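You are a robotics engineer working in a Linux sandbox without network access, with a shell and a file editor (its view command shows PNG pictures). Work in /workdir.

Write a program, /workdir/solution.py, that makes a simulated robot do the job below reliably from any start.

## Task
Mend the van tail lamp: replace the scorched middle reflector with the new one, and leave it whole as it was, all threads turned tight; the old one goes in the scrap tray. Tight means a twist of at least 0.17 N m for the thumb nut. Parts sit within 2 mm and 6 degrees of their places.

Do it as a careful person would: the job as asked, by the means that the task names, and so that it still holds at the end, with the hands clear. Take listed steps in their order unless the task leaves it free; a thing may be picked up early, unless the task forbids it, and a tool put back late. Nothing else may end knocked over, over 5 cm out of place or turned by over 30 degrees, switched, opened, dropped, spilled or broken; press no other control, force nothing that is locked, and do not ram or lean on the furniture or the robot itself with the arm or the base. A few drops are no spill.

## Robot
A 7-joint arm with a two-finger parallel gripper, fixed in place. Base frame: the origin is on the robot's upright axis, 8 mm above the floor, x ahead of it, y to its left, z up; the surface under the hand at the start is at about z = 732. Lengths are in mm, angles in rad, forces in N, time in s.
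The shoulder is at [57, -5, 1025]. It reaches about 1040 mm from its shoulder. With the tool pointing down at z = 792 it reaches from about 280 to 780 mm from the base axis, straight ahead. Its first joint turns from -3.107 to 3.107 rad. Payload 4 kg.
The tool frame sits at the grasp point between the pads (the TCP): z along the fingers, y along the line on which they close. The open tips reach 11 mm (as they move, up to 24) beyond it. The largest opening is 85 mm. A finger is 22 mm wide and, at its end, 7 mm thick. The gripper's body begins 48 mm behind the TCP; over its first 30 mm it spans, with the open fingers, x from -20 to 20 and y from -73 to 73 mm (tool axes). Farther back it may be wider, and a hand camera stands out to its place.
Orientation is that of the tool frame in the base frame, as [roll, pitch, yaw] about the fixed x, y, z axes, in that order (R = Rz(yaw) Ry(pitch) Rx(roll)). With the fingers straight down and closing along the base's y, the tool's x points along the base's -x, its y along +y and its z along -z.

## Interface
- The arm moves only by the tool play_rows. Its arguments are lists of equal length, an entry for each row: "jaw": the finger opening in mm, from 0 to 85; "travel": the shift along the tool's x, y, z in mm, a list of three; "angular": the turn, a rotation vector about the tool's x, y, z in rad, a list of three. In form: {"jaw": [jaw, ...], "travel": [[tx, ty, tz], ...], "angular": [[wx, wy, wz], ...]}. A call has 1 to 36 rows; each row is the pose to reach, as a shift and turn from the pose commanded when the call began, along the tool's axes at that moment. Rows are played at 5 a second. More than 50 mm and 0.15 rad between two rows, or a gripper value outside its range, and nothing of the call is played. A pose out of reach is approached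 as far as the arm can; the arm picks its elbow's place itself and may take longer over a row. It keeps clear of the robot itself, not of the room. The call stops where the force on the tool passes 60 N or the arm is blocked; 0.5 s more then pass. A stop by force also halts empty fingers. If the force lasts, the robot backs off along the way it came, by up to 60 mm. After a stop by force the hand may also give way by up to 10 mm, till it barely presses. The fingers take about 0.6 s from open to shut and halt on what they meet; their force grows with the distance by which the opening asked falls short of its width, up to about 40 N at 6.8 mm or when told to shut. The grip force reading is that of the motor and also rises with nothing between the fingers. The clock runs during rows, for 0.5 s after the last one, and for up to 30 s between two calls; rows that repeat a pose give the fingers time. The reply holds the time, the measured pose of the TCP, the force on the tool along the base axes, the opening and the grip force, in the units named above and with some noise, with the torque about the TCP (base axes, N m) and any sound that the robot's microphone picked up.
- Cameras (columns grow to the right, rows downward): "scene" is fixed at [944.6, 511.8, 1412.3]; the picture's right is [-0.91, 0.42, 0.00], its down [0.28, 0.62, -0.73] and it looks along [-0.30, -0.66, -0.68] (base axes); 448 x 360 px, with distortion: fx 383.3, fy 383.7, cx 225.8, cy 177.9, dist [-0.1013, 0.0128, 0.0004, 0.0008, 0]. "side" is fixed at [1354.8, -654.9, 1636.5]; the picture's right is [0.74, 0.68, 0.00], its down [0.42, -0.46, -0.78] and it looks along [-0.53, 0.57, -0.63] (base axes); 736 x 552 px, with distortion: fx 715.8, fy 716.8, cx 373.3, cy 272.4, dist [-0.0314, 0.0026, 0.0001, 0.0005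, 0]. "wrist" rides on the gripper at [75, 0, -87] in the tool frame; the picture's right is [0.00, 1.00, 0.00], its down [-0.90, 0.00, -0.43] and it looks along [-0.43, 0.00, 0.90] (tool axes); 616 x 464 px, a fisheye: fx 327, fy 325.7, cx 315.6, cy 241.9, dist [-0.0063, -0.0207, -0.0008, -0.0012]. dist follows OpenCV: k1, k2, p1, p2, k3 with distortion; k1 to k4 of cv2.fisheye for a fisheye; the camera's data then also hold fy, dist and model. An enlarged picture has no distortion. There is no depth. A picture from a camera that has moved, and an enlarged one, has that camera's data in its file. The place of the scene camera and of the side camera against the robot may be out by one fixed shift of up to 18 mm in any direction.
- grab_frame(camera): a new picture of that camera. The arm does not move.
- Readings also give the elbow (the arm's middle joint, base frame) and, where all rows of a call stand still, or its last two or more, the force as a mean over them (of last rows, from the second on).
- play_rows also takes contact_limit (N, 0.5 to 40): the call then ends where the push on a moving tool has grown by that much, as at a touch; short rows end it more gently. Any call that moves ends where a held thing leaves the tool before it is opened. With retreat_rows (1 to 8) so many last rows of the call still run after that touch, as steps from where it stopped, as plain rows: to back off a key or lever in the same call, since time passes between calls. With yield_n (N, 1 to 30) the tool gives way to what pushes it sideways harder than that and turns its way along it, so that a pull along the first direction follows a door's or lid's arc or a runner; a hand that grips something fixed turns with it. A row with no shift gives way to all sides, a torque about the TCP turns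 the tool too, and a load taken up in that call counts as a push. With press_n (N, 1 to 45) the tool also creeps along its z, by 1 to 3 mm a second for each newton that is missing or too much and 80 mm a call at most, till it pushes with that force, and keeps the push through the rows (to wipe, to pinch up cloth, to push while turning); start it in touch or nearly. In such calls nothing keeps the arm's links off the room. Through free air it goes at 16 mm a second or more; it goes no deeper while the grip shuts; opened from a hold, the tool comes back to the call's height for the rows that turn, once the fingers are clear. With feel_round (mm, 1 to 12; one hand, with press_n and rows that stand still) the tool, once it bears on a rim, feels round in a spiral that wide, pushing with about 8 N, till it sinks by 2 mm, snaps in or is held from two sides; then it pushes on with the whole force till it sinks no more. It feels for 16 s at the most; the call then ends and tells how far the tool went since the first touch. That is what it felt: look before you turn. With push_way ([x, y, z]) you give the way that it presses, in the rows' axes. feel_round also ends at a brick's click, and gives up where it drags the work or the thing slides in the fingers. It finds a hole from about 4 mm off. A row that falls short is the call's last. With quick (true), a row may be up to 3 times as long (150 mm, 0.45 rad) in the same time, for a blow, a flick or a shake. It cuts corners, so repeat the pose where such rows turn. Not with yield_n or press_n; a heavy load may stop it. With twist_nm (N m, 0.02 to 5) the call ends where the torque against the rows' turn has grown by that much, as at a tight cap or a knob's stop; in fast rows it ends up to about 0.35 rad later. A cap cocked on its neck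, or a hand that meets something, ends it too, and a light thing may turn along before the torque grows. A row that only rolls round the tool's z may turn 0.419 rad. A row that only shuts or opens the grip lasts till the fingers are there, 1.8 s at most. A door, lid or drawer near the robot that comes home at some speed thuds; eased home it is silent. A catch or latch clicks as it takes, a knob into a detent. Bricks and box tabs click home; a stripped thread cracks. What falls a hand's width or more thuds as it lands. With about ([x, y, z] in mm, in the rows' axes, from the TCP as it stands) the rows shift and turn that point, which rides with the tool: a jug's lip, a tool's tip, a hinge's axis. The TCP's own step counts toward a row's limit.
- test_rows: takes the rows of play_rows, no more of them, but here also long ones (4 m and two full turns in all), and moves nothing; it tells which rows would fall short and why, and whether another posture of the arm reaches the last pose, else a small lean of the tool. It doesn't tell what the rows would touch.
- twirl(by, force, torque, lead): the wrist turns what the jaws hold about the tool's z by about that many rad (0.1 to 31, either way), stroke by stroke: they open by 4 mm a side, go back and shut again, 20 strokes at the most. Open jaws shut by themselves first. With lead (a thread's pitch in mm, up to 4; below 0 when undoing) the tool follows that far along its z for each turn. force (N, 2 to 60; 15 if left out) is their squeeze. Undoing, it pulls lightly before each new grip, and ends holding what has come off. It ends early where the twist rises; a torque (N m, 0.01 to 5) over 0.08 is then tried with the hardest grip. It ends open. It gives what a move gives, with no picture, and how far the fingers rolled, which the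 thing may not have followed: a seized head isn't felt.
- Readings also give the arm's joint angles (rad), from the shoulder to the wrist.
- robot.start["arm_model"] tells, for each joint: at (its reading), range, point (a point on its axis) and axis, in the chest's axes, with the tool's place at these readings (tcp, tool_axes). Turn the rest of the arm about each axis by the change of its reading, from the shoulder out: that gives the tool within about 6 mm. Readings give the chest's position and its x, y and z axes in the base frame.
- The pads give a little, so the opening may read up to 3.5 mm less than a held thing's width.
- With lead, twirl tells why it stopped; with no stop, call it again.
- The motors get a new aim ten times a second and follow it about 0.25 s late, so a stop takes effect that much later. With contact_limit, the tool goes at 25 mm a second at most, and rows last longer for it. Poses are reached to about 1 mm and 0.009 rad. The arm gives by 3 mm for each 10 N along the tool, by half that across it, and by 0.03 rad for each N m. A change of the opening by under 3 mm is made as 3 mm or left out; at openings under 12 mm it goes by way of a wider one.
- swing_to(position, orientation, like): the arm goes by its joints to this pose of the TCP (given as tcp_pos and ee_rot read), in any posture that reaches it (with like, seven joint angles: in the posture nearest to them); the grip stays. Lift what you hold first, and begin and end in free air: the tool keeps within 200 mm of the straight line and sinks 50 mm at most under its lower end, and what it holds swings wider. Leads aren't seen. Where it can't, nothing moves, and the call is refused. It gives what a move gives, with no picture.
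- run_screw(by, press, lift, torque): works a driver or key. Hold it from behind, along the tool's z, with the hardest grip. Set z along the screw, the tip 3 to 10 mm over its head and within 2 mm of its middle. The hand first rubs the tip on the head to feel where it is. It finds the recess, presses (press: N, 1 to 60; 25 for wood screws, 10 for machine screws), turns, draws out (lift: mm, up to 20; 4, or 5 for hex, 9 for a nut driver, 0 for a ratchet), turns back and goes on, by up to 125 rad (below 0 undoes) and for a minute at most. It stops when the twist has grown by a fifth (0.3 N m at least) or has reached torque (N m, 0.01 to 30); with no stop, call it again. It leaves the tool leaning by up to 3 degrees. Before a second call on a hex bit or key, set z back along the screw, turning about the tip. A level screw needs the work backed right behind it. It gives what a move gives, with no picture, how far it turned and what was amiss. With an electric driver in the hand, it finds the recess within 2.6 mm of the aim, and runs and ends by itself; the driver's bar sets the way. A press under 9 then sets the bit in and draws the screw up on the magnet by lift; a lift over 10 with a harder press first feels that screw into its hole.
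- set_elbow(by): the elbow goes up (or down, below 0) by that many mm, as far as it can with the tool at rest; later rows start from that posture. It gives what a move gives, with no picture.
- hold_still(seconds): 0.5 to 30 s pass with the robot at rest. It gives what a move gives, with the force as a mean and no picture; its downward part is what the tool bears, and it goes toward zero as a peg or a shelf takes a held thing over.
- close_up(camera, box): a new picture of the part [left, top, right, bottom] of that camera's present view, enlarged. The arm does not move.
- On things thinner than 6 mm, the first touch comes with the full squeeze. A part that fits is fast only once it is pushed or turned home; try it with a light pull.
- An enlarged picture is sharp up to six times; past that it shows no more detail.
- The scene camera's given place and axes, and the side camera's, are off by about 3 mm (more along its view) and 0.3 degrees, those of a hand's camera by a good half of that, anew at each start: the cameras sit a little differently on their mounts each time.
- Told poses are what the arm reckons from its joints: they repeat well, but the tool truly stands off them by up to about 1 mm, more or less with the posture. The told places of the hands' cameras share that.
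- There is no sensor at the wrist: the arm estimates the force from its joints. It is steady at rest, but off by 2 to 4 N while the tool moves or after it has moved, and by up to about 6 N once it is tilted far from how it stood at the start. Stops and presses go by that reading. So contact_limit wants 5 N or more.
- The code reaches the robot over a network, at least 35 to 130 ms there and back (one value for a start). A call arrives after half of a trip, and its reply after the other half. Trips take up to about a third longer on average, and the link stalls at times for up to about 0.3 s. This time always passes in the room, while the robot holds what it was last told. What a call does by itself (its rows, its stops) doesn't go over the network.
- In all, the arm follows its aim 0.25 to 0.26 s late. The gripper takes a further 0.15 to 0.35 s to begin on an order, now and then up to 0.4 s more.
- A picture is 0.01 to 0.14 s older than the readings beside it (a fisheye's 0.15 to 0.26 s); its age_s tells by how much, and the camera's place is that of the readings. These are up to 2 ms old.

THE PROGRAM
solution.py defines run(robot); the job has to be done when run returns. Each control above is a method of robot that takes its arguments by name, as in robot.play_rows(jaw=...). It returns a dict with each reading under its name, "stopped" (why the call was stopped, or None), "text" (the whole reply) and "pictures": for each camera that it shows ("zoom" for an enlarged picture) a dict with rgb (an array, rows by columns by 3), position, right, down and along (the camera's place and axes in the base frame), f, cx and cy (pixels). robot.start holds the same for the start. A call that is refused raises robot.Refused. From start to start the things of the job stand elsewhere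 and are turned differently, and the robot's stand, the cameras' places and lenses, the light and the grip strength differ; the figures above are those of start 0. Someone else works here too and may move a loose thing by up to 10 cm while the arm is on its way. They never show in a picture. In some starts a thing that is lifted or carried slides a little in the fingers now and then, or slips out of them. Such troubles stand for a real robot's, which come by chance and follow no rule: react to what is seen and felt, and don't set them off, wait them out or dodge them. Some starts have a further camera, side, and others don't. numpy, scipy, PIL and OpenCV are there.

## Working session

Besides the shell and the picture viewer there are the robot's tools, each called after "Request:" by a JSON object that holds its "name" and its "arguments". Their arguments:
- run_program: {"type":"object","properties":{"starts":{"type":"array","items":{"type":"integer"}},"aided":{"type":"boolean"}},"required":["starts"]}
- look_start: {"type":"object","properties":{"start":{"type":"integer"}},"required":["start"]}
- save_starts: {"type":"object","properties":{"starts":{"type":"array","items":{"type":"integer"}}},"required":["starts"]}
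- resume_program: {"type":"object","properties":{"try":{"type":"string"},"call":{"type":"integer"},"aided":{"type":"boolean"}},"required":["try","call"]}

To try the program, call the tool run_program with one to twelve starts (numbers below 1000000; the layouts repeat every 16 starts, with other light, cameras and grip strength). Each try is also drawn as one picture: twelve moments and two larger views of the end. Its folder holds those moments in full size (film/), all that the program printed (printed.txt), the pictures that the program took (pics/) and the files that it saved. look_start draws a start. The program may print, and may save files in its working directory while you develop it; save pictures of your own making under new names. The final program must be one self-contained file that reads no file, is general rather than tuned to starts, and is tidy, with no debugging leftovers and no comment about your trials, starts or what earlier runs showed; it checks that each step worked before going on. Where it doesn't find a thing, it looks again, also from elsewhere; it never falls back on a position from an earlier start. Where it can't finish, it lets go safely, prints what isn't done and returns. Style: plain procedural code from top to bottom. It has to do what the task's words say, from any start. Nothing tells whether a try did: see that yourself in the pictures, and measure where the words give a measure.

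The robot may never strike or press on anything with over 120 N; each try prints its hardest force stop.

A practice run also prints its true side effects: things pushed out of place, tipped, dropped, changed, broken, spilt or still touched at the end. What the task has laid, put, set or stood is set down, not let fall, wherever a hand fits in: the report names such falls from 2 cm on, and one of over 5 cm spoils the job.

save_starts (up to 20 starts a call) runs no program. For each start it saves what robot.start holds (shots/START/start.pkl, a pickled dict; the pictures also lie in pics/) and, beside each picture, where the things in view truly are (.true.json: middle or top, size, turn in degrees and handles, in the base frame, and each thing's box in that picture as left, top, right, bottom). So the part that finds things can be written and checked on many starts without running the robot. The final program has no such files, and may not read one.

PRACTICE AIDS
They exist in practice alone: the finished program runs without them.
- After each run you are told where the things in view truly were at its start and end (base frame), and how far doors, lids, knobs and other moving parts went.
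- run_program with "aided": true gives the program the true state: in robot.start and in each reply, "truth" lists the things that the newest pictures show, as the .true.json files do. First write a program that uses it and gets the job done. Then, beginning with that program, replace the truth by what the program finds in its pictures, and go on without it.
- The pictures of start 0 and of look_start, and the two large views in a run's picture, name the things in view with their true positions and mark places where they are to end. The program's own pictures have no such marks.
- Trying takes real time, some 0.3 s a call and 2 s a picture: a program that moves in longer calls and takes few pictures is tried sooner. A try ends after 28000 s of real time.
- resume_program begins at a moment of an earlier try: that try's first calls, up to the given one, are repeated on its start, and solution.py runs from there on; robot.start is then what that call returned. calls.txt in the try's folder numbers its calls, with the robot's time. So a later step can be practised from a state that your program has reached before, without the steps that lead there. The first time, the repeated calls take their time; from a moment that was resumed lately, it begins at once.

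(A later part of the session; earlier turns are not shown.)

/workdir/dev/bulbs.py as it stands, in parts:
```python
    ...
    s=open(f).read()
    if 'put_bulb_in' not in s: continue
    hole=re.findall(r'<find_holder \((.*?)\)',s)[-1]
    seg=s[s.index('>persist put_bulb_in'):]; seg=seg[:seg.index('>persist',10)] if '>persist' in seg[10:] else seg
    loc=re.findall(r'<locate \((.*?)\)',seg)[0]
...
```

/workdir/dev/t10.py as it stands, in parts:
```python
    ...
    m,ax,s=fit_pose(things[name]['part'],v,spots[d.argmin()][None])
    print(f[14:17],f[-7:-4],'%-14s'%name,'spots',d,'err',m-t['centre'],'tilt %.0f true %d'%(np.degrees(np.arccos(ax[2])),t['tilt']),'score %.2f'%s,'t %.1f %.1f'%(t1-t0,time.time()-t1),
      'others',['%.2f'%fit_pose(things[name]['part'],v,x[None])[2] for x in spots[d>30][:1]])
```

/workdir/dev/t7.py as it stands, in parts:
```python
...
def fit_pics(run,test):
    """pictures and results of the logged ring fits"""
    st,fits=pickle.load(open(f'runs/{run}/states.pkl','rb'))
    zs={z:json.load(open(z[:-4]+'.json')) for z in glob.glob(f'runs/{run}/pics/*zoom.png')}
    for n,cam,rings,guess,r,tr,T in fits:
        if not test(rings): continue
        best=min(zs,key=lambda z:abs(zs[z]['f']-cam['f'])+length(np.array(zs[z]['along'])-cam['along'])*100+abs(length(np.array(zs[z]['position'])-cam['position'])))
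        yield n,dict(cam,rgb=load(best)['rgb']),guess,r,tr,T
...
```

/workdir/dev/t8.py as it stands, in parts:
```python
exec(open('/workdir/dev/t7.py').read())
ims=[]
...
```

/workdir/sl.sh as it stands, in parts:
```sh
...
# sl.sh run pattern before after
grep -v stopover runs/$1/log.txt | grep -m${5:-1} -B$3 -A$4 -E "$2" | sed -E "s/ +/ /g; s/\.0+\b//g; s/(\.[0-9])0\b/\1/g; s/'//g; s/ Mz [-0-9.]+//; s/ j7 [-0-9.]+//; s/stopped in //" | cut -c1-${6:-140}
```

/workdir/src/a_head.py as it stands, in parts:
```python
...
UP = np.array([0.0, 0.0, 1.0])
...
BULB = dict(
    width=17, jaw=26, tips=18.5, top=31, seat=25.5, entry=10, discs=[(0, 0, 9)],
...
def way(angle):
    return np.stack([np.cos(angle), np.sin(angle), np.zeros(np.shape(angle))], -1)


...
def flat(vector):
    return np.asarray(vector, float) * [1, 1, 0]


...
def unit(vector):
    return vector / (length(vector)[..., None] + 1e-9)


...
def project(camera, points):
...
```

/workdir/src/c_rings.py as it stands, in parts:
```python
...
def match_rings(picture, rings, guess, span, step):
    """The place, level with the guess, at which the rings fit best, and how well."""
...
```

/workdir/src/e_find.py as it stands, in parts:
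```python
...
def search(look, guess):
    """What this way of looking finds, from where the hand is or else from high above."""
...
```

```bash
cd /workdir && awk '$1>=188 && $1<=222' runs/033_start3010/log.txt | grep -E "conta|hold|TRUTH bulb \(|lower|locate|match|socket|HEARD|is_at|loosen" | sed -E "s/ +/ /g; s/\.0+\b//g; s/ Mz [-0-9.]+//" | cut -c1-130; grep -h "match_rings.*err bulb" runs/0[23][34]_*/log.txt | awk '{print $7}' | tr -d ']' | sort -n | tr '\n' ' ' | cut -c1-300; ls runs/033_start3006/pics | sed -n 1,6p; grep -n "close_up" runs/033_start3006/calls.txt | sed -n 20,26p | cut -c1-100
```

```text
 191 418 TRUTH bulb (724 -26 40) yaw 96 tilt 0
 191 418 =match_rings [(725.1 -25.5 25.5) 0.50] err bulb [1.1 0.5]
 191 418 <locate (725.1 -25.5 25.5)h3.10
 191 418 >loosen_bulb
 193 421 . play 6 conta=8 (721.1 -25.3 68.4) e (-0 0 -0.2) h3.102/0.001 F [0.30 0.70 0.40] w 22.30 g 0.10 j7 -0.26 
 194 423 . play 9 conta=6 (720.9 -25.6 65.8) e (-0.2 -0.3 6.2) h3.102/0.002 F [-0.50 0 0.70] w 22.30 g 0 j7 -0.26 STOP stopped in 
 197 426 . play 1 (723.4 -23.3 75.1) e (2.1 2 4.1) h3.104/0.026 F [-1.30 -0.40 5.30] w 16.70 g 46.50 j7 -0.27 HEARD pop 
 197 426 TRUTH bulb (726 -24 49) yaw 96 tilt 3
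 198 428 TRUTH bulb (725 -27 41) yaw -140 tilt 72
 199 429 >locate bulb
 201 430 =match_rings [(729.8 -26.6 25.5) 0.26] err bulb [4.8 0.4]
 201 430 <locate (729.8 -26.6 25.5)h3.10
 203 433 . play 6 conta=8 (730.3 -27 67) e (0.5 -0.4 -0.6) h3.102/0.003 F [0.10 0.50 0.50] w 26.50 g 0.10 j7 -0.23 
 204 434 hold (-0.8 -0 43.2)
 205 436 . play 6 conta=9 (729.8 -26.1 89.7) e (-0 0.5 0.1) h3.102/0.003 F [0.10 -0.10 -0.60] w 16 g 45.60 j7 -0.22 
 205 436 TRUTH bulb (724 -26 62) yaw -151 tilt 73
 206 437 TRUTH bulb (724 -26 80) yaw -151 tilt 73
 207 439 TRUTH bulb (636 190 80) yaw -131 tilt 73
 207 439 >lower BULB (640.5 191.9 7) h-2.822/0
 208 441 TRUTH bulb (636 190 47) yaw -131 tilt 73
 208 441 >look_at_hold BULB
 209 441 =match_in_depth [(644.8 193.7 34.8) 0.21] err bulb [8.8 3.7]
 210 443 TRUTH bulb (636 190 35) yaw -131 tilt 73
 211 445 . play 10 conta=6 (641.9 192 51) e (0.7 -0.1 7) h-2.826/0.003 F [1.10 -1.20 0.70] w 15.70 g 45.30 j7 -0.37 STOP stopped i
 211 445 TRUTH bulb (637 190 24) yaw -129 tilt 75
 212 446 TRUTH bulb (639 191 23) yaw -116 tilt 81
 213 448 >is_at bulb (640.5 191.9 7) 4
 215 449 =match_rings [(642.8 193.7 7) 0.27] err bulb [3.8 2.7]
 215 449 <is_at True
 220 456 >locate old reflector
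0.02 0.03 0.03 0.05 0.12 0.15 0.16 0.16 0.16 0.16 0.17 0.17 0.17 0.17 0.17 0.17 0.17 0.17 0.17 0.18 0.18 0.18 0.18 0.18 0.18 0.18 0.19 0.19 0.19 0.19 0.19 0.19 0.20 0.20 0.26 0.27 0.27 0.41 0.42 0.42 0.42 0.42 0.43 0.43 0.43 0.44 0.44 0.44 0.45 0.45 0.45 0.45 0.46 0.46 0.47 0.47 0.47 0.47 0.47 0.47 
000_scene.json
000_scene.png
000_side.json
000_side.png
000_wrist.json
000_wrist.png
231:231 468.7 s close_up
237:237 477.8 s close_up
241:241 483.9 s close_up
249:249 495.8 s close_up
255:255 505.0 s close_up
259:259 509.9 s close_up
263:263 514.4 s close_up
```

```bash
cd /workdir && sed -n 1,40p dev/t7.py | cut -c1-200
```

```text
exec(open('/workdir/dev/tl.py').read())
import os,re
def load_run(run):
    st,fits=pickle.load(open(f'runs/{run}/states.pkl','rb')); k=min(st)
    a,w,mid,t=pickle.loads(st[k]); world.clear(); world.update(w); world['grid']=level_grid(mid,640,4); arm.update(a)
    things.clear(); things.update({n:dict(v,part=globals()[v['part']]) for n,v in t.items()})
    fs=[f for f in sorted(glob.glob(f'runs/{run}/pics/*_wrist.png')) if int(os.path.basename(f).split('_')[0])<=k][-7:]
    pics=[corrected(load(f),a['mount_error']) for f in fs]
    s=run.split('start')[1]; tr={}
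    for f in glob.glob(f'shots/{s}/pics/*.true.json'):
        for t in json.load(open(f))['things']: tr[t['name']]=t
    for f in fits:
        if f[0]<=k:
            for t in f[5]: tr.setdefault(t['name'],t)
    return pics,tr
def foot(t,grid,m=0):
    o=grid-np.array(t['centre']); a=np.radians(t['yaw'])
    return (abs(o@way(a))<t['size'][0]/2+m)&(abs(o@way(a+np.pi/2))<t['size'][1]/2+m)
RUNS=[os.path.basename(r) for r in sorted(glob.glob('runs/019_*')+glob.glob('runs/022_*'))]
def fit_pics(run,test):
    """pictures and results of the logged ring fits"""
    st,fits=pickle.load(open(f'runs/{run}/states.pkl','rb'))
    zs={z:json.load(open(z[:-4]+'.json')) for z in glob.glob(f'runs/{run}/pics/*zoom.png')}
    for n,cam,rings,guess,r,tr,T in fits:
        if not test(rings): continue
        best=min(zs,key=lambda z:abs(zs[z]['f']-cam['f'])+length(np.array(zs[z]['along'])-cam['along'])*100+abs(length(np.array(zs[z]['position'])-cam['position'])))
        yield n,dict(cam,rgb=load(best)['rgb']),guess,r,tr,T
def call_pics(run):
    """call number -> picture file"""
    calls=[int(l.split()[0]) for l in open(f'runs/{run}/calls.txt') if 'grab_frame' in l or 'close_up' in l]
    fs=sorted([f for f in glob.glob(f'runs/{run}/pics/*.png') if not os.path.basename(f).startswith('000')],key=lambda f:int(os.path.basename(f).split('_')[0]))
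    return dict(zip(calls[::-1],fs[::-1]))
```

```bash
cd /workdir && cat > /tmp/a.py <<'EOF'
exec(open('/workdir/dev/t7.py').read())
from PIL import Image
tiles=[]
for run in sorted(os.path.basename(r) for r in glob.glob('runs/033_*')+glob.glob('runs/024_*')):
    s=open(f'runs/{run}/log.txt').read()
    if 'put_bulb_in' not in s: continue
    seg=s[s.index('>persist put_bulb_in'):]
    n0=int(re.search(r'(\d+) +\d+ +>look_at_hold BULB',seg).group(1))+1
    for n,p,guess,r,tr,T in fit_pics(run,lambda r:r==BULB['rings']):
        if n!=n0 or r[1]<0.25: continue
        place=r[0]; t=[t for t in tr if t['name']=='bulb'][0]
        base,sc=match_rings(p,[(4.5,0)],place,3,0.15)
        x=unit(flat(p['position']-place)); y=np.cross(UP,x)
        print(run,'tilt',t['tilt'],'base-top x %.1f y %.1f'%((base-place)@x,(base-place)@y),'score %.2f'%sc,'tries',seg[:seg.index('>persist',10)].count('>look_at_hold'))
        im=p['rgb'].copy()
        for c,rr,h,col in ((place,4.5,0,(255,0,0)),(place,6.45,31,(0,0,255))):
            for q in project(p,c+h*UP+rr*way(np.arange(0,6.28,0.3))): cv2.circle(im,tuple(np.int32(q)),1,col,-1)
        tiles.append(cv2.getRectSubPix(im,(240,360),tuple(map(float,project(p,place+17*UP)))))
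Image.fromarray(np.vstack([np.hstack(tiles[-12:-6]),np.hstack(tiles[-6:])])).save('/tmp/m1.png')
EOF
python3 /tmp/a.py
```

```text
024_start10011 tilt 3 base-top x -2.9 y 0.5 score 0.14 tries 1
024_start24012 tilt 3 base-top x 3.1 y 2.5 score 0.09 tries 1
024_start260 tilt 2 base-top x 2.2 y -2.8 score 0.07 tries 2
024_start31337 tilt 3 base-top x -0.9 y 0.9 score 0.25 tries 1
024_start4008 tilt 1 base-top x -1.8 y 0.4 score 0.24 tries 1
024_start555555 tilt 3 base-top x 2.7 y -1.1 score 0.07 tries 1
024_start600006 tilt 2 base-top x -1.4 y -0.9 score 0.22 tries 1
024_start7311 tilt 3 base-top x -2.9 y 0.3 score 0.30 tries 4
024_start77 tilt 3 base-top x 3.1 y -2.4 score 0.07 tries 1
024_start818 tilt 3 base-top x -1.7 y 1.2 score 0.23 tries 1
024_start90010 tilt 3 base-top x -2.9 y -0.8 score 0.11 tries 1
033_start3000 tilt 1 base-top x -1.5 y 0.5 score 0.22 tries 1
033_start3001 tilt 2 base-top x -3.0 y 0.3 score 0.18 tries 1
033_start3002 tilt 2 base-top x -0.2 y 2.6 score 0.07 tries 2
033_start3003 tilt 3 base-top x -3.5 y -0.3 score 0.24 tries 1
033_start3004 tilt 2 base-top x 2.0 y -3.2 score 0.08 tries 2
033_start3005 tilt 3 base-top x -1.6 y -1.2 score 0.23 tries 1
033_start3006 tilt 4 base-top x -2.9 y -0.2 score 0.34 tries 7
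033_start3007 tilt 1 base-top x -2.3 y -0.2 score 0.22 tries 1
033_start3008 tilt 1 base-top x -2.8 y 0.4 score 0.24 tries 1
033_start3009 tilt 3 base-top x -3.0 y 0.7 score 0.18 tries 1
033_start3011 tilt 3 base-top x 3.0 y -2.5 score 0.07 tries 1
```

View /tmp/m1.png

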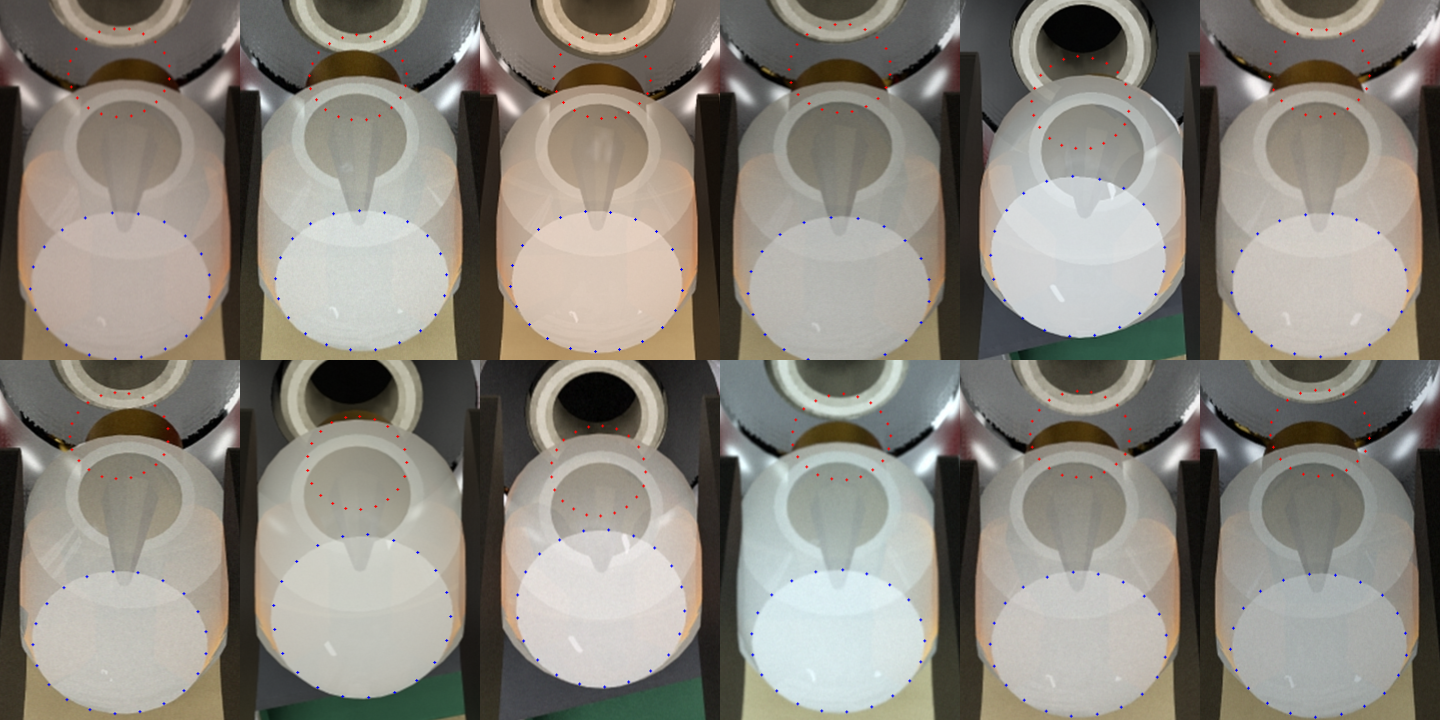

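```bash
cd /workdir && cat build.sh && wc -l src/*.py && cat src/a_head.py src/b_motion.py
```

```text
#!/bin/bash
# build.sh [final | extra files]
cd /workdir
if [ "$1" = final ]; then cat src/*.py > solution.py; else cat src/*.py dev/wrap.py "$@" > solution.py; fi
python3 -c "import ast;ast.parse(open('solution.py').read())"; wc -l solution.py
  288 src/a_head.py
  159 src/b_motion.py
   81 src/c_rings.py
  169 src/d_bench.py
  248 src/e_find.py
  158 src/f_handle.py
  239 src/f_recover.py
  278 src/g_steps.py
 1620 total
"""Mend the van tail lamp: exchange the scorched middle reflector.

Lengths are in mm, angles in rad, forces in N. The place of a part is the
middle of its underside. A heading is the way in which the hand's camera looks.
"""
import cv2
import numpy as np
from scipy import ndimage
from scipy.optimize import least_squares
from scipy.spatial.transform import Rotation

UP = np.array([0.0, 0.0, 1.0])

# The robot.
SHOULDER = np.array([60.0, 0.0, 1025.0])
HAND_LENGTH = 310.0
WRIST_REACH = 724.0
USUAL_BENCH = 740.0
TRAVEL_HEIGHT = 108.0
LOOKOUT_HEIGHT = 310.0
HAND_DISCS = [(0, 0, 48), (0, -45, 32), (0, 45, 32), (-80, 0, 35)]
HAND_BALLS = [(0, -52, -45, 24), (0, 52, -45, 24), (78, 0, -95, 28),
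              (0, 0, -95, 45), (0, 0, -170, 50), (0, 0, -250, 50)]
PITCH_RANGE = np.array([-0.66, 0.91])

# Colours, as ranges of log green, log red/green and log blue/green against the bench's.
BARE = [(-0.55, 0.35), (-0.05, 0.06), (-0.11, 0.11)]
DARK = [(-9, -0.5), (-9, 9), (-9, 9)]
SHADE = [(-9, -1.2), (-9, 9), (-9, 9)]
BLACK = [(-9, -0.8), (-0.4, 0.2), (0.1, 9)]
GREY = [(-9, 9), (-0.3, 0.1), (0.1, 9)]
PALE = [(-0.9, 9), (-0.3, 0.1), (0.1, 9)]
YELLOW = [(-9, 9), (-0.1, 0.8), (-9, -0.45)]
AMBER = [(-0.9, 9), (0.05, 1), (-9, -0.4)]
BROWN = [(-9, -0.9), (0.1, 1.3), (-9, 0.3)]
WOOD = [(-0.45, 0.6), (0.02, 0.35), (-0.45, 0.03)]

# Width and jaw are the finger openings on and round a part, tips is the height of the
# finger tips on it, seat its height in the lamp and entry how deep it slides into that.
# Rings are its round edges as (radius, height), probes its colours as (radius, height,
# colour), discs its outline as (along, across, radius). The profile runs as (radius, height)
# from its underside round to its top.
NUT = dict(
    width=24, jaw=33, tips=2.5, top=14, seat=44, entry=8, discs=[(0, 0, 12)],
    rings=[(11.68, 14), (3.8, 14), (3.4, 13.5), (12.07, 13.5)], probes=[(7.5, 14, YELLOW)],
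    colours=[YELLOW], profile=[(3.3, 0), (7.3, 0), (12, 4), (12, 14), (3.5, 14)])
BEZEL = dict(
    width=58, jaw=74, tips=1.5, top=9, seat=35, entry=30,
    discs=[(u, 0, 31 if abs(u) < 80 else 20) for u in range(-120, 121, 30)],
    rings=[(24.1, 9), (24.1, 0)], probes=[(27, 9, BLACK)])
LENS = dict(
    width=46, jaw=62, tips=10, top=33, seat=32, entry=11, discs=[(0, 0, 27)],
    rings=[(21.55, 28.6), (26.6, 3), (23.45, 3), (20.4, 24.2), (18.05, 31)],
    probes=[(10, 31, GREY)], colours=[PALE],
    profile=[(21.5, 0), (26.6, 0), (26.6, 3), (23.4, 3), (21.5, 28.6), (18, 31)])
HOOD = dict(
    width=24, jaw=36, tips=12, top=27, seat=33, entry=10, discs=[(0, 0, 13)],
    rings=[(10, 26.8), (12.3, 23.4)], probes=[(1, 27, AMBER)],
    colours=[AMBER], profile=[(10.3, 0), (12.2, 0), (12.2, 23.5), (10, 27)])
BULB = dict(
    width=17, jaw=26, tips=18.5, top=31, seat=25.5, entry=10, discs=[(0, 0, 9)],
    rings=[(6.45, 31), (8.35, 27.5)], probes=[(3, 31, GREY)],
    colours=[PALE, YELLOW], profile=[(4.5, 0), (4.5, 9), (8.35, 13), (8.35, 27.5), (6.45, 31)])
REFLECTOR = dict(
    width=39, jaw=54, tips=11.5, top=20, seat=22, entry=14, discs=[(0, 0, 20)],
    rings=[(18.4, 20), (19.05, 20), (19.85, 18.8), (12.85, 12.4), (7.45, 11.2)],
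    probes=[(15, 15, GREY)], colours=[GREY],
    profile=[(7.4, 0), (14, 0), (18, 10), (19.9, 19), (18.4, 20), (12.85, 12.4), (7.45, 11.2)])
SCORCHED = dict(REFLECTOR, probes=[(15, 15, BROWN)], colours=[BROWN])
SOCKET = dict(
    top=36, discs=[(0, 0, 8)], rings=[(4.6, 34), (7, 34), (6.4, 35.2), (5.15, 35.2)])
HOLE = dict(
    top=16, seat=7, discs=[(0, 0, 5)], rings=[(5, 16)], probes=[(2, 16, DARK), (12, 16, WOOD)])
HOLDER = dict(top=16, discs=[(u, v, 19) for u in (-37, -12, 12, 37) for v in (-12, 12)])
TRAY = dict(top=30, discs=[(u, v, 27) for u in (-42, -14, 14, 42) for v in (-27, 0, 27)])
PLATE = dict(top=10, discs=[(u, v, 27) for u in range(-135, 136, 30) for v in (-25, 25)])
HOUSING = dict(top=32, discs=[(u, v, radius + 4) for u, v, radius in BEZEL["discs"]])
FITTINGS = dict(top=65, discs=[(-122, 0, 3), (-60, 0, 24), (60, 0, 24), (122, 0, 3)])

STUD_DISTANCE = 122.0
LENS_DISTANCE = 60.0
THREAD_PITCH = 1.0
THREAD_LENGTH = 6.0
STROKE = 4.8
TIGHT = (0.3, 0.25, 0.21)

arm = {}
world = {}
things = {}


class Trouble(Exception):
    """A step that can't be finished."""


class Lost(Exception):
    """The part is not, or no longer, properly in the fingers."""


# ---------------------------------------------------------------- geometry

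def wrap(angle):
    return (angle + np.pi) % (2 * np.pi) - np.pi


def way(angle):
    return np.stack([np.cos(angle), np.sin(angle), np.zeros(np.shape(angle))], -1)


def angle_of(vector):
    return np.arctan2(vector[..., 1], vector[..., 0])


def flat(vector):
    return np.asarray(vector, float) * [1, 1, 0]


def length(vector):
    return np.linalg.norm(vector, axis=-1)


def unit(vector):
    return vector / (length(vector)[..., None] + 1e-9)


def turn(vector):
    return Rotation.from_rotvec(vector).as_matrix()


def turn_vector(matrix):
    return Rotation.from_matrix(matrix).as_rotvec()


def turn_between(first, second):
    axis = np.cross(first, second)
    return axis / (length(axis) + 1e-12) * np.arctan2(length(axis), first @ second)


def bearing(point):
    return angle_of(point - SHOULDER)


def over(point, height):
    """The point at this height over the bench."""
    return flat(point) + UP * (world["bench"] + height)


def tool_axes(heading, lean=(0, 0, 0)):
    return turn(lean) @ turn(UP * heading) @ np.diag([-1.0, 1.0, -1.0])


def heading_and_lean(axes):
    lean = turn_between(-UP, axes[:, 2])
    return angle_of(-turn(-lean) @ axes[:, 0]), lean


def pitched(heading, pitch):
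    """Tool axes, tipped about the closing line towards the camera's side."""
    return tool_axes(heading) @ turn([0, pitch, 0])


def easy_heading(point):
    """The heading that leaves the last joint in the middle of its range."""
    return bearing(point) + np.pi


def tip_reach(opening):
    """How far the finger tips stand beyond the TCP."""
    return 23.7 - 0.92 * (57.15 - np.sqrt(57.15 ** 2 - (opening / 2 - 4.9) ** 2))


def in_reach(tcp, axes, spare=0.0):
    return length(tcp - HAND_LENGTH * axes[..., 2] - SHOULDER) < WRIST_REACH - spare


def needed_pitch(point):
    """How far the hand has to lean outward to work at this point."""
    for pitch in [0.0, *np.arange(0.08, 1.0, 0.02)]:
        if in_reach(over(point, TRAVEL_HEIGHT), pitched(easy_heading(point), pitch), 8 * (pitch > 0)):
            return pitch
    raise Trouble("a thing lies out of the arm's reach")


def outline(discs, places, headings):
    """Middles and radii of the discs, for each of these places and headings."""
    along, across, radii = np.array(discs, float).T
    headings = np.asarray(headings)[..., None]
    return (flat(places)[..., None, :] + along[:, None] * way(headings)
            + across[:, None] * way(headings + np.pi / 2)), radii


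# ----------------------------------------------------------------- cameras

def camera_axes(camera):
    return np.column_stack([camera["right"], camera["down"], camera["along"]])


def project(camera, points):
    local = (np.asarray(points) - camera["position"]) @ camera_axes(camera)
    x, y, z = local[..., 0], local[..., 1], local[..., 2]
    k = camera.get("dist")
    if camera.get("model") == "fisheye":
        radius = np.hypot(x, y) + 1e-9
        angle = np.minimum(np.arctan2(radius, z), 1.35)
        scale = angle * np.polyval([k[3], k[2], k[1], k[0], 1], angle ** 2) / radius
    else:
        scale = 1 / np.maximum(z, 1e-3)
        if k is not None:
            square = np.minimum((x * x + y * y) * scale ** 2, 1.5)
            scale = scale * np.polyval([k[4], k[1], k[0], 1], square)
    return np.stack([camera["cx"] + camera["f"] * x * scale,
                     camera["cy"] + camera.get("fy", camera["f"]) * y * scale], -1)


def sample(image, pixels):
    """The image's values at these pixels, zero outside it."""
    grid = np.asarray(pixels, np.float32).reshape(-1, pixels.shape[-2], 2)
    values = cv2.remap(image, grid, None, cv2.INTER_LINEAR)
    return values.reshape(pixels.shape[:-1] + image.shape[2:])


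def level_grid(middle, half, step):
    ticks = np.arange(-half, half + step / 2, step)
    x, y = np.meshgrid(ticks, ticks, indexing="ij")
    return middle + np.stack([x, y, 0 * x], -1)


def colours_at(picture, points):
    return sample(picture["rgb"].astype(np.float32), project(picture, points))


def tints(picture, points=None):
    """Brightness, redness and blueness against the bench's, at the points or in every pixel."""
    mixing = np.array([[0, 1, 0], [1, -1, -1], [0, 0, 1]])
    around = np.log(picture["rgb"][::4, ::4].reshape(-1, 3) + 4.0) @ mixing
    bench = within(around, [(3.9, 9), (-0.15, 0.35), (-0.8, -0.15)])
    if not bench.any():
        raise Trouble("the camera doesn't show the bench")
    rgb = picture["rgb"] if points is None else colours_at(picture, points)
    return np.log(rgb + 4.0) @ mixing - np.median(around[bench], 0)


def within(values, ranges):
    low, high = np.array(ranges).T
    return ((values > low) & (values < high)).all(-1)


def is_red(rgb):
    return rgb[..., 0] > 2.0 * np.maximum(rgb[..., 1], rgb[..., 2]) + 10


def is_green(rgb):
    return (rgb[..., 1] > 1.25 * rgb[..., 0] + 3) & (rgb[..., 1] > 0.95 * rgb[..., 2])


def blobs(mask, least, most):
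    """Masks of the connected patches with so many cells."""
    labels, count = ndimage.label(mask)
    sizes = np.bincount(labels.ravel())
    return [labels == n for n in range(1, count + 1) if least <= sizes[n] <= most]


def spot_lamp(picture):
    """Middle and angle of two red lenses that stand on a green plate, or None."""
    grid = level_grid(np.array([300.0, 0.0, world["bench"] + 55]), 900, 3)
    lenses = [grid[blob].mean(0) for blob in blobs(is_red(colours_at(picture, grid)), 70, 520)]
    best, best_score = None, 0.3
    for n, first in enumerate(lenses):
        for second in lenses[:n]:
            if abs(length(first - second) - 120) > 22:
                continue
            middle, angle = (first + second) / 2, angle_of(first - second)
            plate = [over(middle + u * way(angle) + v * way(angle + np.pi / 2), 5)
                     for u in (-135, -115, -95, 95, 115, 135) for v in (-40, 40)]
            score = is_green(colours_at(picture, np.array(plate))).mean()
            if score > best_score:
                best, best_score = (middle, angle), score
    return best


def spot_tray(picture):
    """Middle and angle of the red scrap tray, or None where it isn't wholly in view."""
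    grid = level_grid(over(world["lamp"], 25), 520, 2)
    for blob in blobs(is_red(colours_at(picture, grid)), 1800, 4500):
        middle, sides, angle = cv2.minAreaRect(np.float32(grid[blob][:, :2]))
        if abs(max(sides) - 128) < 14 and abs(min(sides) - 98) < 14:
            return over([*middle, 0], 0), np.radians(angle) + (sides[0] < sides[1]) * np.pi / 2
    return None


# ------------------------------------------------------------------ motion

def measured():
    reply = arm["reply"]
    return np.array(reply["tcp_pos"]), Rotation.from_euler("xyz", reply["ee_rot"]).as_matrix()


def opening():
    return arm["reply"]["grip_width"]


def force():
    return np.array(arm["reply"].get("mean force", arm["reply"]["force"]))


def wrist_angle():
    return arm["reply"]["joint angles"][6]


def heard(sound):
    return sound in str(arm["reply"].get("heard", ""))


def play(poses, jaws=None, **options):
    """Go through the poses, keep track of the commanded one, return why it stopped."""
    jaws = jaws or [arm["jaw"]] * len(poses)
    arm["jaw"] = jaws[-1]
    for first in range(0, len(poses), 36):
        rows, start, axes = poses[first:first + 36], arm["tcp"], arm["axes"]
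        arm["reply"] = arm["robot"].play_rows(
            jaw=[float(jaw) for jaw in jaws[first:first + 36]],
            travel=[((tcp - start) @ axes).tolist() for tcp, _ in rows],
            angular=[turn_vector(axes.T @ frame).tolist() for _, frame in rows], **options)
        stopped = arm["reply"]["stopped"]
        tcp, frame = measured()
        arm["tcp"], arm["axes"] = rows[-1]
        if stopped and "row's line" in stopped:
            line = rows[-1][0] - start
            share = (tcp - start) @ line / (line @ line + 1e-9)
            arm["tcp"] = start + share * line
            arm["axes"] = rows[int(np.clip(share, 0, 1) * (len(rows) - 1))][1]
        elif stopped:
            arm["tcp"], arm["axes"] = tcp, frame
        if stopped and "left the tool" in stopped:
            arm["load"] = None
            raise Lost("it slipped out of the fingers")
        if stopped:
            return stopped
    return None


def swing_for(tcp, heading):
    """The turn to this heading, the way round that the last joint allows."""
    swing = wrap(heading - heading_and_lean(arm["axes"])[0])
    if abs(swing) > 0.3:
        joint = wrist_angle() - wrap(bearing(tcp) - bearing(arm["tcp"]))
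        swing += 2 * np.pi * np.round(-(joint + swing) / (2 * np.pi))
    return swing


def line_to(tcp, axes, step):
    heading, lean = heading_and_lean(arm["axes"])
    new_heading, new_lean = heading_and_lean(axes)
    swing = swing_for(tcp, new_heading)
    count = np.ceil(max(length(tcp - arm["tcp"]) / step,
                        (abs(swing) + length(new_lean - lean)) / 0.145, 1))
    return [(arm["tcp"] + share * (tcp - arm["tcp"]),
             tool_axes(heading + share * swing, lean + share * (new_lean - lean)))
            for share in np.arange(1, count + 1) / count]


def push(tcp, axes=None, step=2.0, rest=0, **options):
    """A straight move that may meet resistance."""
    poses = line_to(tcp, arm["axes"] if axes is None else axes, step)
    return play(poses + poses[-1:] * rest, **options)


def move(tcp, axes=None, jaw=None, step=32.0, rest=0):
    """A straight move through free air, whose end also shows where the commanded pose is."""
    axes = arm["axes"] if axes is None else axes
    if jaw is not None:
        arm["jaw"] = jaw
    for _ in range(2):
        stopped = push(tcp, axes, step, rest)
        place, frame = measured()
        miss, twist = place - tcp, turn_vector(frame @ axes.T)
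        if stopped or length(miss) > 15 or length(twist) > 0.1:
            raise Trouble("the arm didn't get where it was sent: %s" % (stopped or "out of reach"))
        arm["tcp"] = tcp + miss * np.clip(length(miss) - 1, 0.25, 1)
        arm["axes"] = turn(twist * np.clip(100 * length(twist) - 0.8, 0.25, 1)) @ axes
        if length(miss) < 1.6 and length(twist) < 0.015:
            return


def set_jaw(jaw, rows=1):
    play([(arm["tcp"], arm["axes"])] * rows, [jaw] * rows)


def touch(depth, step=2.0, limit=6.0):
    """Go down by so much at most; tell whether something was met."""
    return bool(push(arm["tcp"] - depth * UP, step=step, contact_limit=limit))


def roll_poses(angle, rise=0.0, step=0.3):
    count = np.ceil(abs(angle) / step)
    return [(arm["tcp"] + share * rise * UP, arm["axes"] @ turn(-share * angle * UP))
            for share in np.arange(1, count + 1) / count]


def elbow_up(tcp):
    """Take the posture with the elbow above the hand and the last joint centred."""
    axes = tool_axes(easy_heading(tcp))
    arm["reply"] = arm["robot"].swing_to(
        position=tcp.tolist(), orientation=Rotation.from_matrix(axes).as_euler("xyz").tolist(),
        like=[float(bearing(tcp)), 0.6, 0.0, 1.2, 0.0, 1.3, 0.0])
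    arm["tcp"], arm["axes"] = tcp, axes
    if arm["reply"]["stopped"] or length(measured()[0] - tcp) > 5:
        arm["tcp"], arm["axes"] = measured()
        raise Trouble("the arm didn't reach its working posture")


def take_over(robot):
    arm.clear()
    arm.update(robot=robot, reply=robot.start, jaw=min(robot.start["grip_width"], 85.0), load=None)
    arm["tcp"], arm["axes"] = measured()
    camera = robot.grab_frame(camera="wrist")["pictures"]["wrist"]
    arm["lens"] = {key: camera[key] for key in camera if key != "rgb"}
    arm["picture_size"] = np.array(camera["rgb"].shape[1::-1])
    arm["mount"] = ((camera["position"] - arm["tcp"]) @ arm["axes"],
                    arm["axes"].T @ camera_axes(camera))
    arm["mount_error"] = np.zeros(6)


def placed(camera, position, axes):
    return dict(camera, position=position, right=axes[:, 0], down=axes[:, 1], along=axes[:, 2])


def corrected(camera, error):
    """The camera, shifted and turned along its own axes by the error of its mount."""
    axes = camera_axes(camera)
    return placed(camera, camera["position"] + axes @ error[:3], axes @ turn(error[3:]))


def wide_picture():
    camera = arm["robot"].grab_frame(camera="wrist")["pictures"]["wrist"]
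    return corrected(camera, arm["mount_error"])


def close_picture(point, radius):
    """An enlarged picture of the surroundings of a point, from the hand's camera."""
    tcp, axes = measured()
    camera = placed(arm["lens"], tcp + axes @ arm["mount"][0], axes @ arm["mount"][1])
    half = np.clip(camera["f"] * radius / length(point - camera["position"]), 52, 200)
    middle = np.clip(project(camera, point), half, arm["picture_size"] - 1 - half)
    box = [int(value) for value in np.r_[middle - half, middle + half]]
    camera = arm["robot"].close_up(camera="wrist", box=box)["pictures"]["zoom"]
    return corrected(camera, arm["mount_error"])
```

```bash
cd /workdir && cat src/c_rings.py src/d_bench.py
```

```text
# -------------------------------------------------------- finding by edges

def edges_in(image):
    """The edges of an image: their directions as doubled angles, their strength up to one."""
    first, second = np.gradient(image, axis=(0, 1))
    field = ((first + 1j * second) ** 2).mean(-1)
    return field / (ndimage.maximum_filter(abs(field), 5) + 0.006 ** 2)


def softened(picture, blur):
    return cv2.GaussianBlur(np.log(picture["rgb"] + np.float32(20)), (0, 0), max(blur, 0.7))


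def edge_field(picture, grid):
    """The picture's edges, laid out on a grid in space."""
    pixels = project(picture, grid)
    middle = len(grid) // 2
    spacing = length(pixels[middle, middle] - pixels[middle + 1, middle + 1])
    return edges_in(sample(softened(picture, 0.65 * spacing), pixels))


def ring_scores(field, radius):
    """How well a circle of this radius, in cells, fits round each cell."""
    ticks = np.arange(-int(radius) - 3, int(radius) + 4)
    spoke = ticks[:, None] + 1j * ticks
    weight = np.exp(-(abs(spoke) - radius) ** 2)
    kernel = weight * np.exp(2j * np.angle(spoke)) / weight.sum()
    return (cv2.filter2D(np.float32(field.real), -1, kernel.real)
            + cv2.filter2D(np.float32(field.imag), -1, kernel.imag))


def ring_map(picture, rings, guess, span, step):
    """How well all the rings fit at each place of a level grid round the guess."""
    total = 0
    for radius, height in rings:
        border = int(radius / step) + 4
        grid = level_grid(guess + height * UP, (int(span / step) + border) * step, step)
        scores = ring_scores(edge_field(picture, grid), radius / step)
        total = total + scores[border:-border, border:-border]
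    return total / len(rings)


def match_rings(picture, rings, guess, span, step):
    """The place, level with the guess, at which the rings fit best, and how well."""
    scores = ring_map(picture, rings, guess, span, step)
    x, y = np.unravel_index(scores[1:-1, 1:-1].argmax(), np.array(scores.shape) - 2)
    around = scores[x:x + 3, y:y + 3]
    exact = np.add((x, y), ndimage.center_of_mass(around - around.min() + 1e-9))
    return guess + np.r_[(exact - len(scores) // 2) * step, 0], around[1, 1]


def match_in_depth(picture, rings, guess, span, step, depth):
    """The same, with the distance from the camera open by so much either way."""
    ray = guess + rings[0][1] * UP - picture["position"]
    shifts = np.linspace(-depth, depth, 9)[:, None] * ray / length(ray)
    return max((match_rings(picture, rings, guess + shift, span, step) for shift in shifts),
               key=lambda match: match[1])


def likely_places(picture, part, guess, span):
    """Scores and places round the guess whose colours and edges suit the part, the best first."""
    grid = level_grid(guess, span, 1)
    scores = ring_map(picture, part["rings"], guess, span, 1)
    for radius, height, colour in part["probes"]:
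        circle = cv2.circle(np.zeros((61, 61), np.float32), (30, 30), int(radius), 1)
        suits = np.float32(within(tints(picture, grid + height * UP), colour))
        scores *= cv2.filter2D(suits, -1, circle / circle.sum()) ** 2
    peaks = (scores == ndimage.maximum_filter(scores, 25)) & (scores > 0.2)
    if "tall" in world:
        peaks &= map_values("tall", grid) > 0
    return sorted(zip(scores[peaks], grid[peaks]), key=lambda peak: -peak[0])[:5]


def confirm(part, guess, span):
    """The part's exact place from an enlarged picture, or None if it isn't there."""
    picture = close_picture(guess + part["rings"][0][1] * UP, max(part["rings"])[0] + span + 8)
    place, _ = match_rings(picture, part["rings"], guess, span, 0.4)
    place, score = match_rings(picture, part["rings"], place, 1, 0.2)
    return place if score > 0.25 else None


# ------------------------------------------------- the bench and ways over it

def remember(name, part, place, heading):
    things[name] = dict(part=part, place=place, heading=heading)


def seat_of(part):
    return over(world["lamp"], part["seat"])


def map_values(name, points):
    cells = np.round((points - world["grid"][0, 0])[..., :2] / 4).astype(int)
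    cells = np.clip(cells, 0, len(world["grid"]) - 1)
    return world[name][cells[..., 0], cells[..., 1]]


def gap_to_things(middles, radii, but=()):
    """The least gap, beside or above them, between each set of discs and the known things."""
    gap = np.full(middles.shape[:-2], 1000.0)
    for name, thing in things.items():
        if name not in but:
            above = middles[..., 2] - thing["place"][2] - thing["part"]["top"]
            discs = outline(thing["part"]["discs"], thing["place"], thing["heading"])
            for middle, radius in zip(*discs):
                beside = length(flat(middles - middle)) - radii - radius
                gap = np.minimum(gap, np.maximum(beside, above).min(-1))
    return gap


def gap_on_map(name, middles, radii):
    return (map_values(name, middles) - radii).min(-1)


def crowding(discs, places, headings):
    """A cost for bringing the hand, with a part of this outline, near to tall things."""
    gap = gap_on_map("tall", *outline(HAND_DISCS + discs, places, headings))
    return np.maximum(20 - gap, 0) ** 2


def bare_cells(picture, grid):
    """The cells of the grid in which the picture shows wide stretches of bare bench."""
    bare = within(ndimage.uniform_filter(tints(picture, grid), (2, 2, 1)), BARE)
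    bare = ndimage.binary_opening(bare, np.ones((3, 3)))
    return np.any([bare & False, *blobs(bare, 1200, bare.size)], 0)


def draw_maps(pictures):
    """Note for each cell how far it is from anything at all, and from anything tall."""
    grid = world["grid"] = level_grid(world["lamp"], 640, 4)
    bare = np.any([bare_cells(picture, grid) for picture in pictures], 0)
    taken = ndimage.binary_opening(~max(blobs(bare, 1, bare.size), key=np.sum), np.ones((4, 4)))
    offset = grid - world["lamp"]
    plate = ((abs(offset @ way(world["along"])) < 176)
             & (abs(offset @ way(world["along"] + np.pi / 2)) < 66))
    low = plate | (gap_to_things(flat(grid)[..., None, :], 0) < 16)
    tall = np.any(blobs(taken & ~low, 170, taken.size), 0)
    for name, mask in (("taken", taken), ("tall", tall)):
        world[name] = 4 * (ndimage.distance_transform_edt(~mask)
                           - ndimage.distance_transform_edt(mask))


def lookout_over(point):
    radius = min(length(flat(point - SHOULDER)), 620)
    return over(SHOULDER + radius * way(bearing(point)), LOOKOUT_HEIGHT)


def is_high():
    return arm["tcp"][2] > world["bench"] + 200


def look_round(closer=0):
    """Pictures of the whole bench from high above it, one after the other."""
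    if not is_high():
        move(lookout_over(arm["tcp"]), tool_axes(heading_and_lean(arm["axes"])[0]))
    radius = min(min(length(flat(world["lamp"] - SHOULDER)) - 50, 620) - closer, 620)
    views = [(0.42, 0, 0, 0), (0.85, -140, 30, 0), (0, 0, 0, 0), (-0.85, -140, 30, 0),
             (-0.42, 0, 0, 0), (-0.3, 85, -70, 0.55), (0.3, 85, -70, 0.55)]
    for aside, outward, higher, pitch in views:
        tcp = over(SHOULDER + (radius + outward) * way(bearing(world["lamp"]) + aside),
                   LOOKOUT_HEIGHT + higher)
        move(tcp, pitched(easy_heading(tcp), pitch), jaw=85, rest=1)
        yield wide_picture()


def best_stopover(target, heading, discs):
    """A place and heading on the way to the target that keep the hand off tall things."""
    first = heading_and_lean(arm["axes"])[0]
    last = first + swing_for(target, heading)
    middle = (arm["tcp"] + target) / 2
    stops = level_grid(middle, 280, 40).reshape(-1, 3)
    stops = np.vstack([middle, stops[in_reach(stops, tool_axes(0), 10)]])
    shares = np.linspace(0, 1, 10)[:, None]
    best, best_cost = None, np.inf
    for turned in ((first + last) / 2, first, last):
        cost = 20 * abs(turned - (first + last) / 2) + 0.05 * length(stops - middle)
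        for end, end_heading in ((arm["tcp"], first), (target, last)):
            places = end + shares[..., None] * (stops - end)
            headings = end_heading + shares * (turned - end_heading)
            cost = cost + length(stops - end) + 0.5 * crowding(discs, places, headings).max(0)
        if cost.min() < best_cost:
            best, best_cost = (stops[cost.argmin()], turned), cost.min()
    direct = length(best[0] - middle) < 1 and abs(best[1] - (first + last) / 2) < 0.05
    return None if direct else best


def travel(point, axes, jaw=None, discs=()):
    """Bring the hand above a point, over the low things and round the tall ones."""
    target, heading = over(point, TRAVEL_HEIGHT), heading_and_lean(axes)[0]
    if is_high():
        move(lookout_over(arm["tcp"]), tool_axes(heading_and_lean(arm["axes"])[0]))
        move(lookout_over(target), tool_axes(heading))
    else:
        if arm["tcp"][2] < target[2] - 5:
            move(over(arm["tcp"], TRAVEL_HEIGHT), step=20)
        stopover = best_stopover(target, heading, list(discs))
        if stopover:
            move(stopover[0], tool_axes(stopover[1]))
    move(target, axes, jaw)


def finger_discs(part):
    return [(0, side * (part["jaw"] / 2 + 5), 14) for side in (-1, 1)]


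def bare_places():
    places = world["grid"][::2, ::2].reshape(-1, 3)
    return places[in_reach(over(places, TRAVEL_HEIGHT), tool_axes(0), 15)
                  & (length(flat(places - SHOULDER)) > 380) & (map_values("taken", places) > 25)]


def mark_taken(point):
    world["taken"] = np.minimum(world["taken"], length(flat(world["grid"] - point)) - 30)


def free_place(name):
    """The nearest bare place on the bench with room for the thing and the hand, and a heading."""
    thing = things[name]
    part, places = thing["part"], bare_places()
    best, best_cost = None, 1500
    for swing in np.radians(np.arange(-90, 91, 15)):
        heading = thing["heading"] + swing
        discs = outline(part["discs"] + finger_discs(part), places, heading)
        gap = np.minimum(gap_on_map("taken", *discs), gap_to_things(*discs, but=[name]) - 12)
        cost = (length(flat(places - thing["place"])) + 20 * abs(swing)
                + 8 * np.maximum(14 - gap, 0) ** 2 + 0.5 * crowding([], places, heading)
                + 2000 * (abs(wrap(heading - easy_heading(places))) > 2.5))
        if cost.min() < best_cost:
            best, best_cost = (places[cost.argmin()], heading), cost.min()
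    if best is None:
        raise Trouble("there is no room on the bench for the " + name)
    return best


def parking_place(name):
    """A free place that a new look shows to be still bare."""
    part = things[name]["part"]
    for _ in range(6):
        place, heading = free_place(name)
        travel(place, tool_axes(heading), jaw=85)
        middles, radii = outline(part["discs"], place, heading)
        rims = middles[:, None] + radii[:, None, None] * way(np.arange(0, 6.2, 0.4))
        points = over(np.concatenate([rims, (rims + middles[:, None]) / 2], 1), 0)
        bare = within(tints(wide_picture(), points), BARE).mean(1)
        if bare.min() > 0.7:
            return place, heading
        mark_taken(middles[bare.argmin()])
    raise Trouble("there is no room on the bench for the " + name)
```

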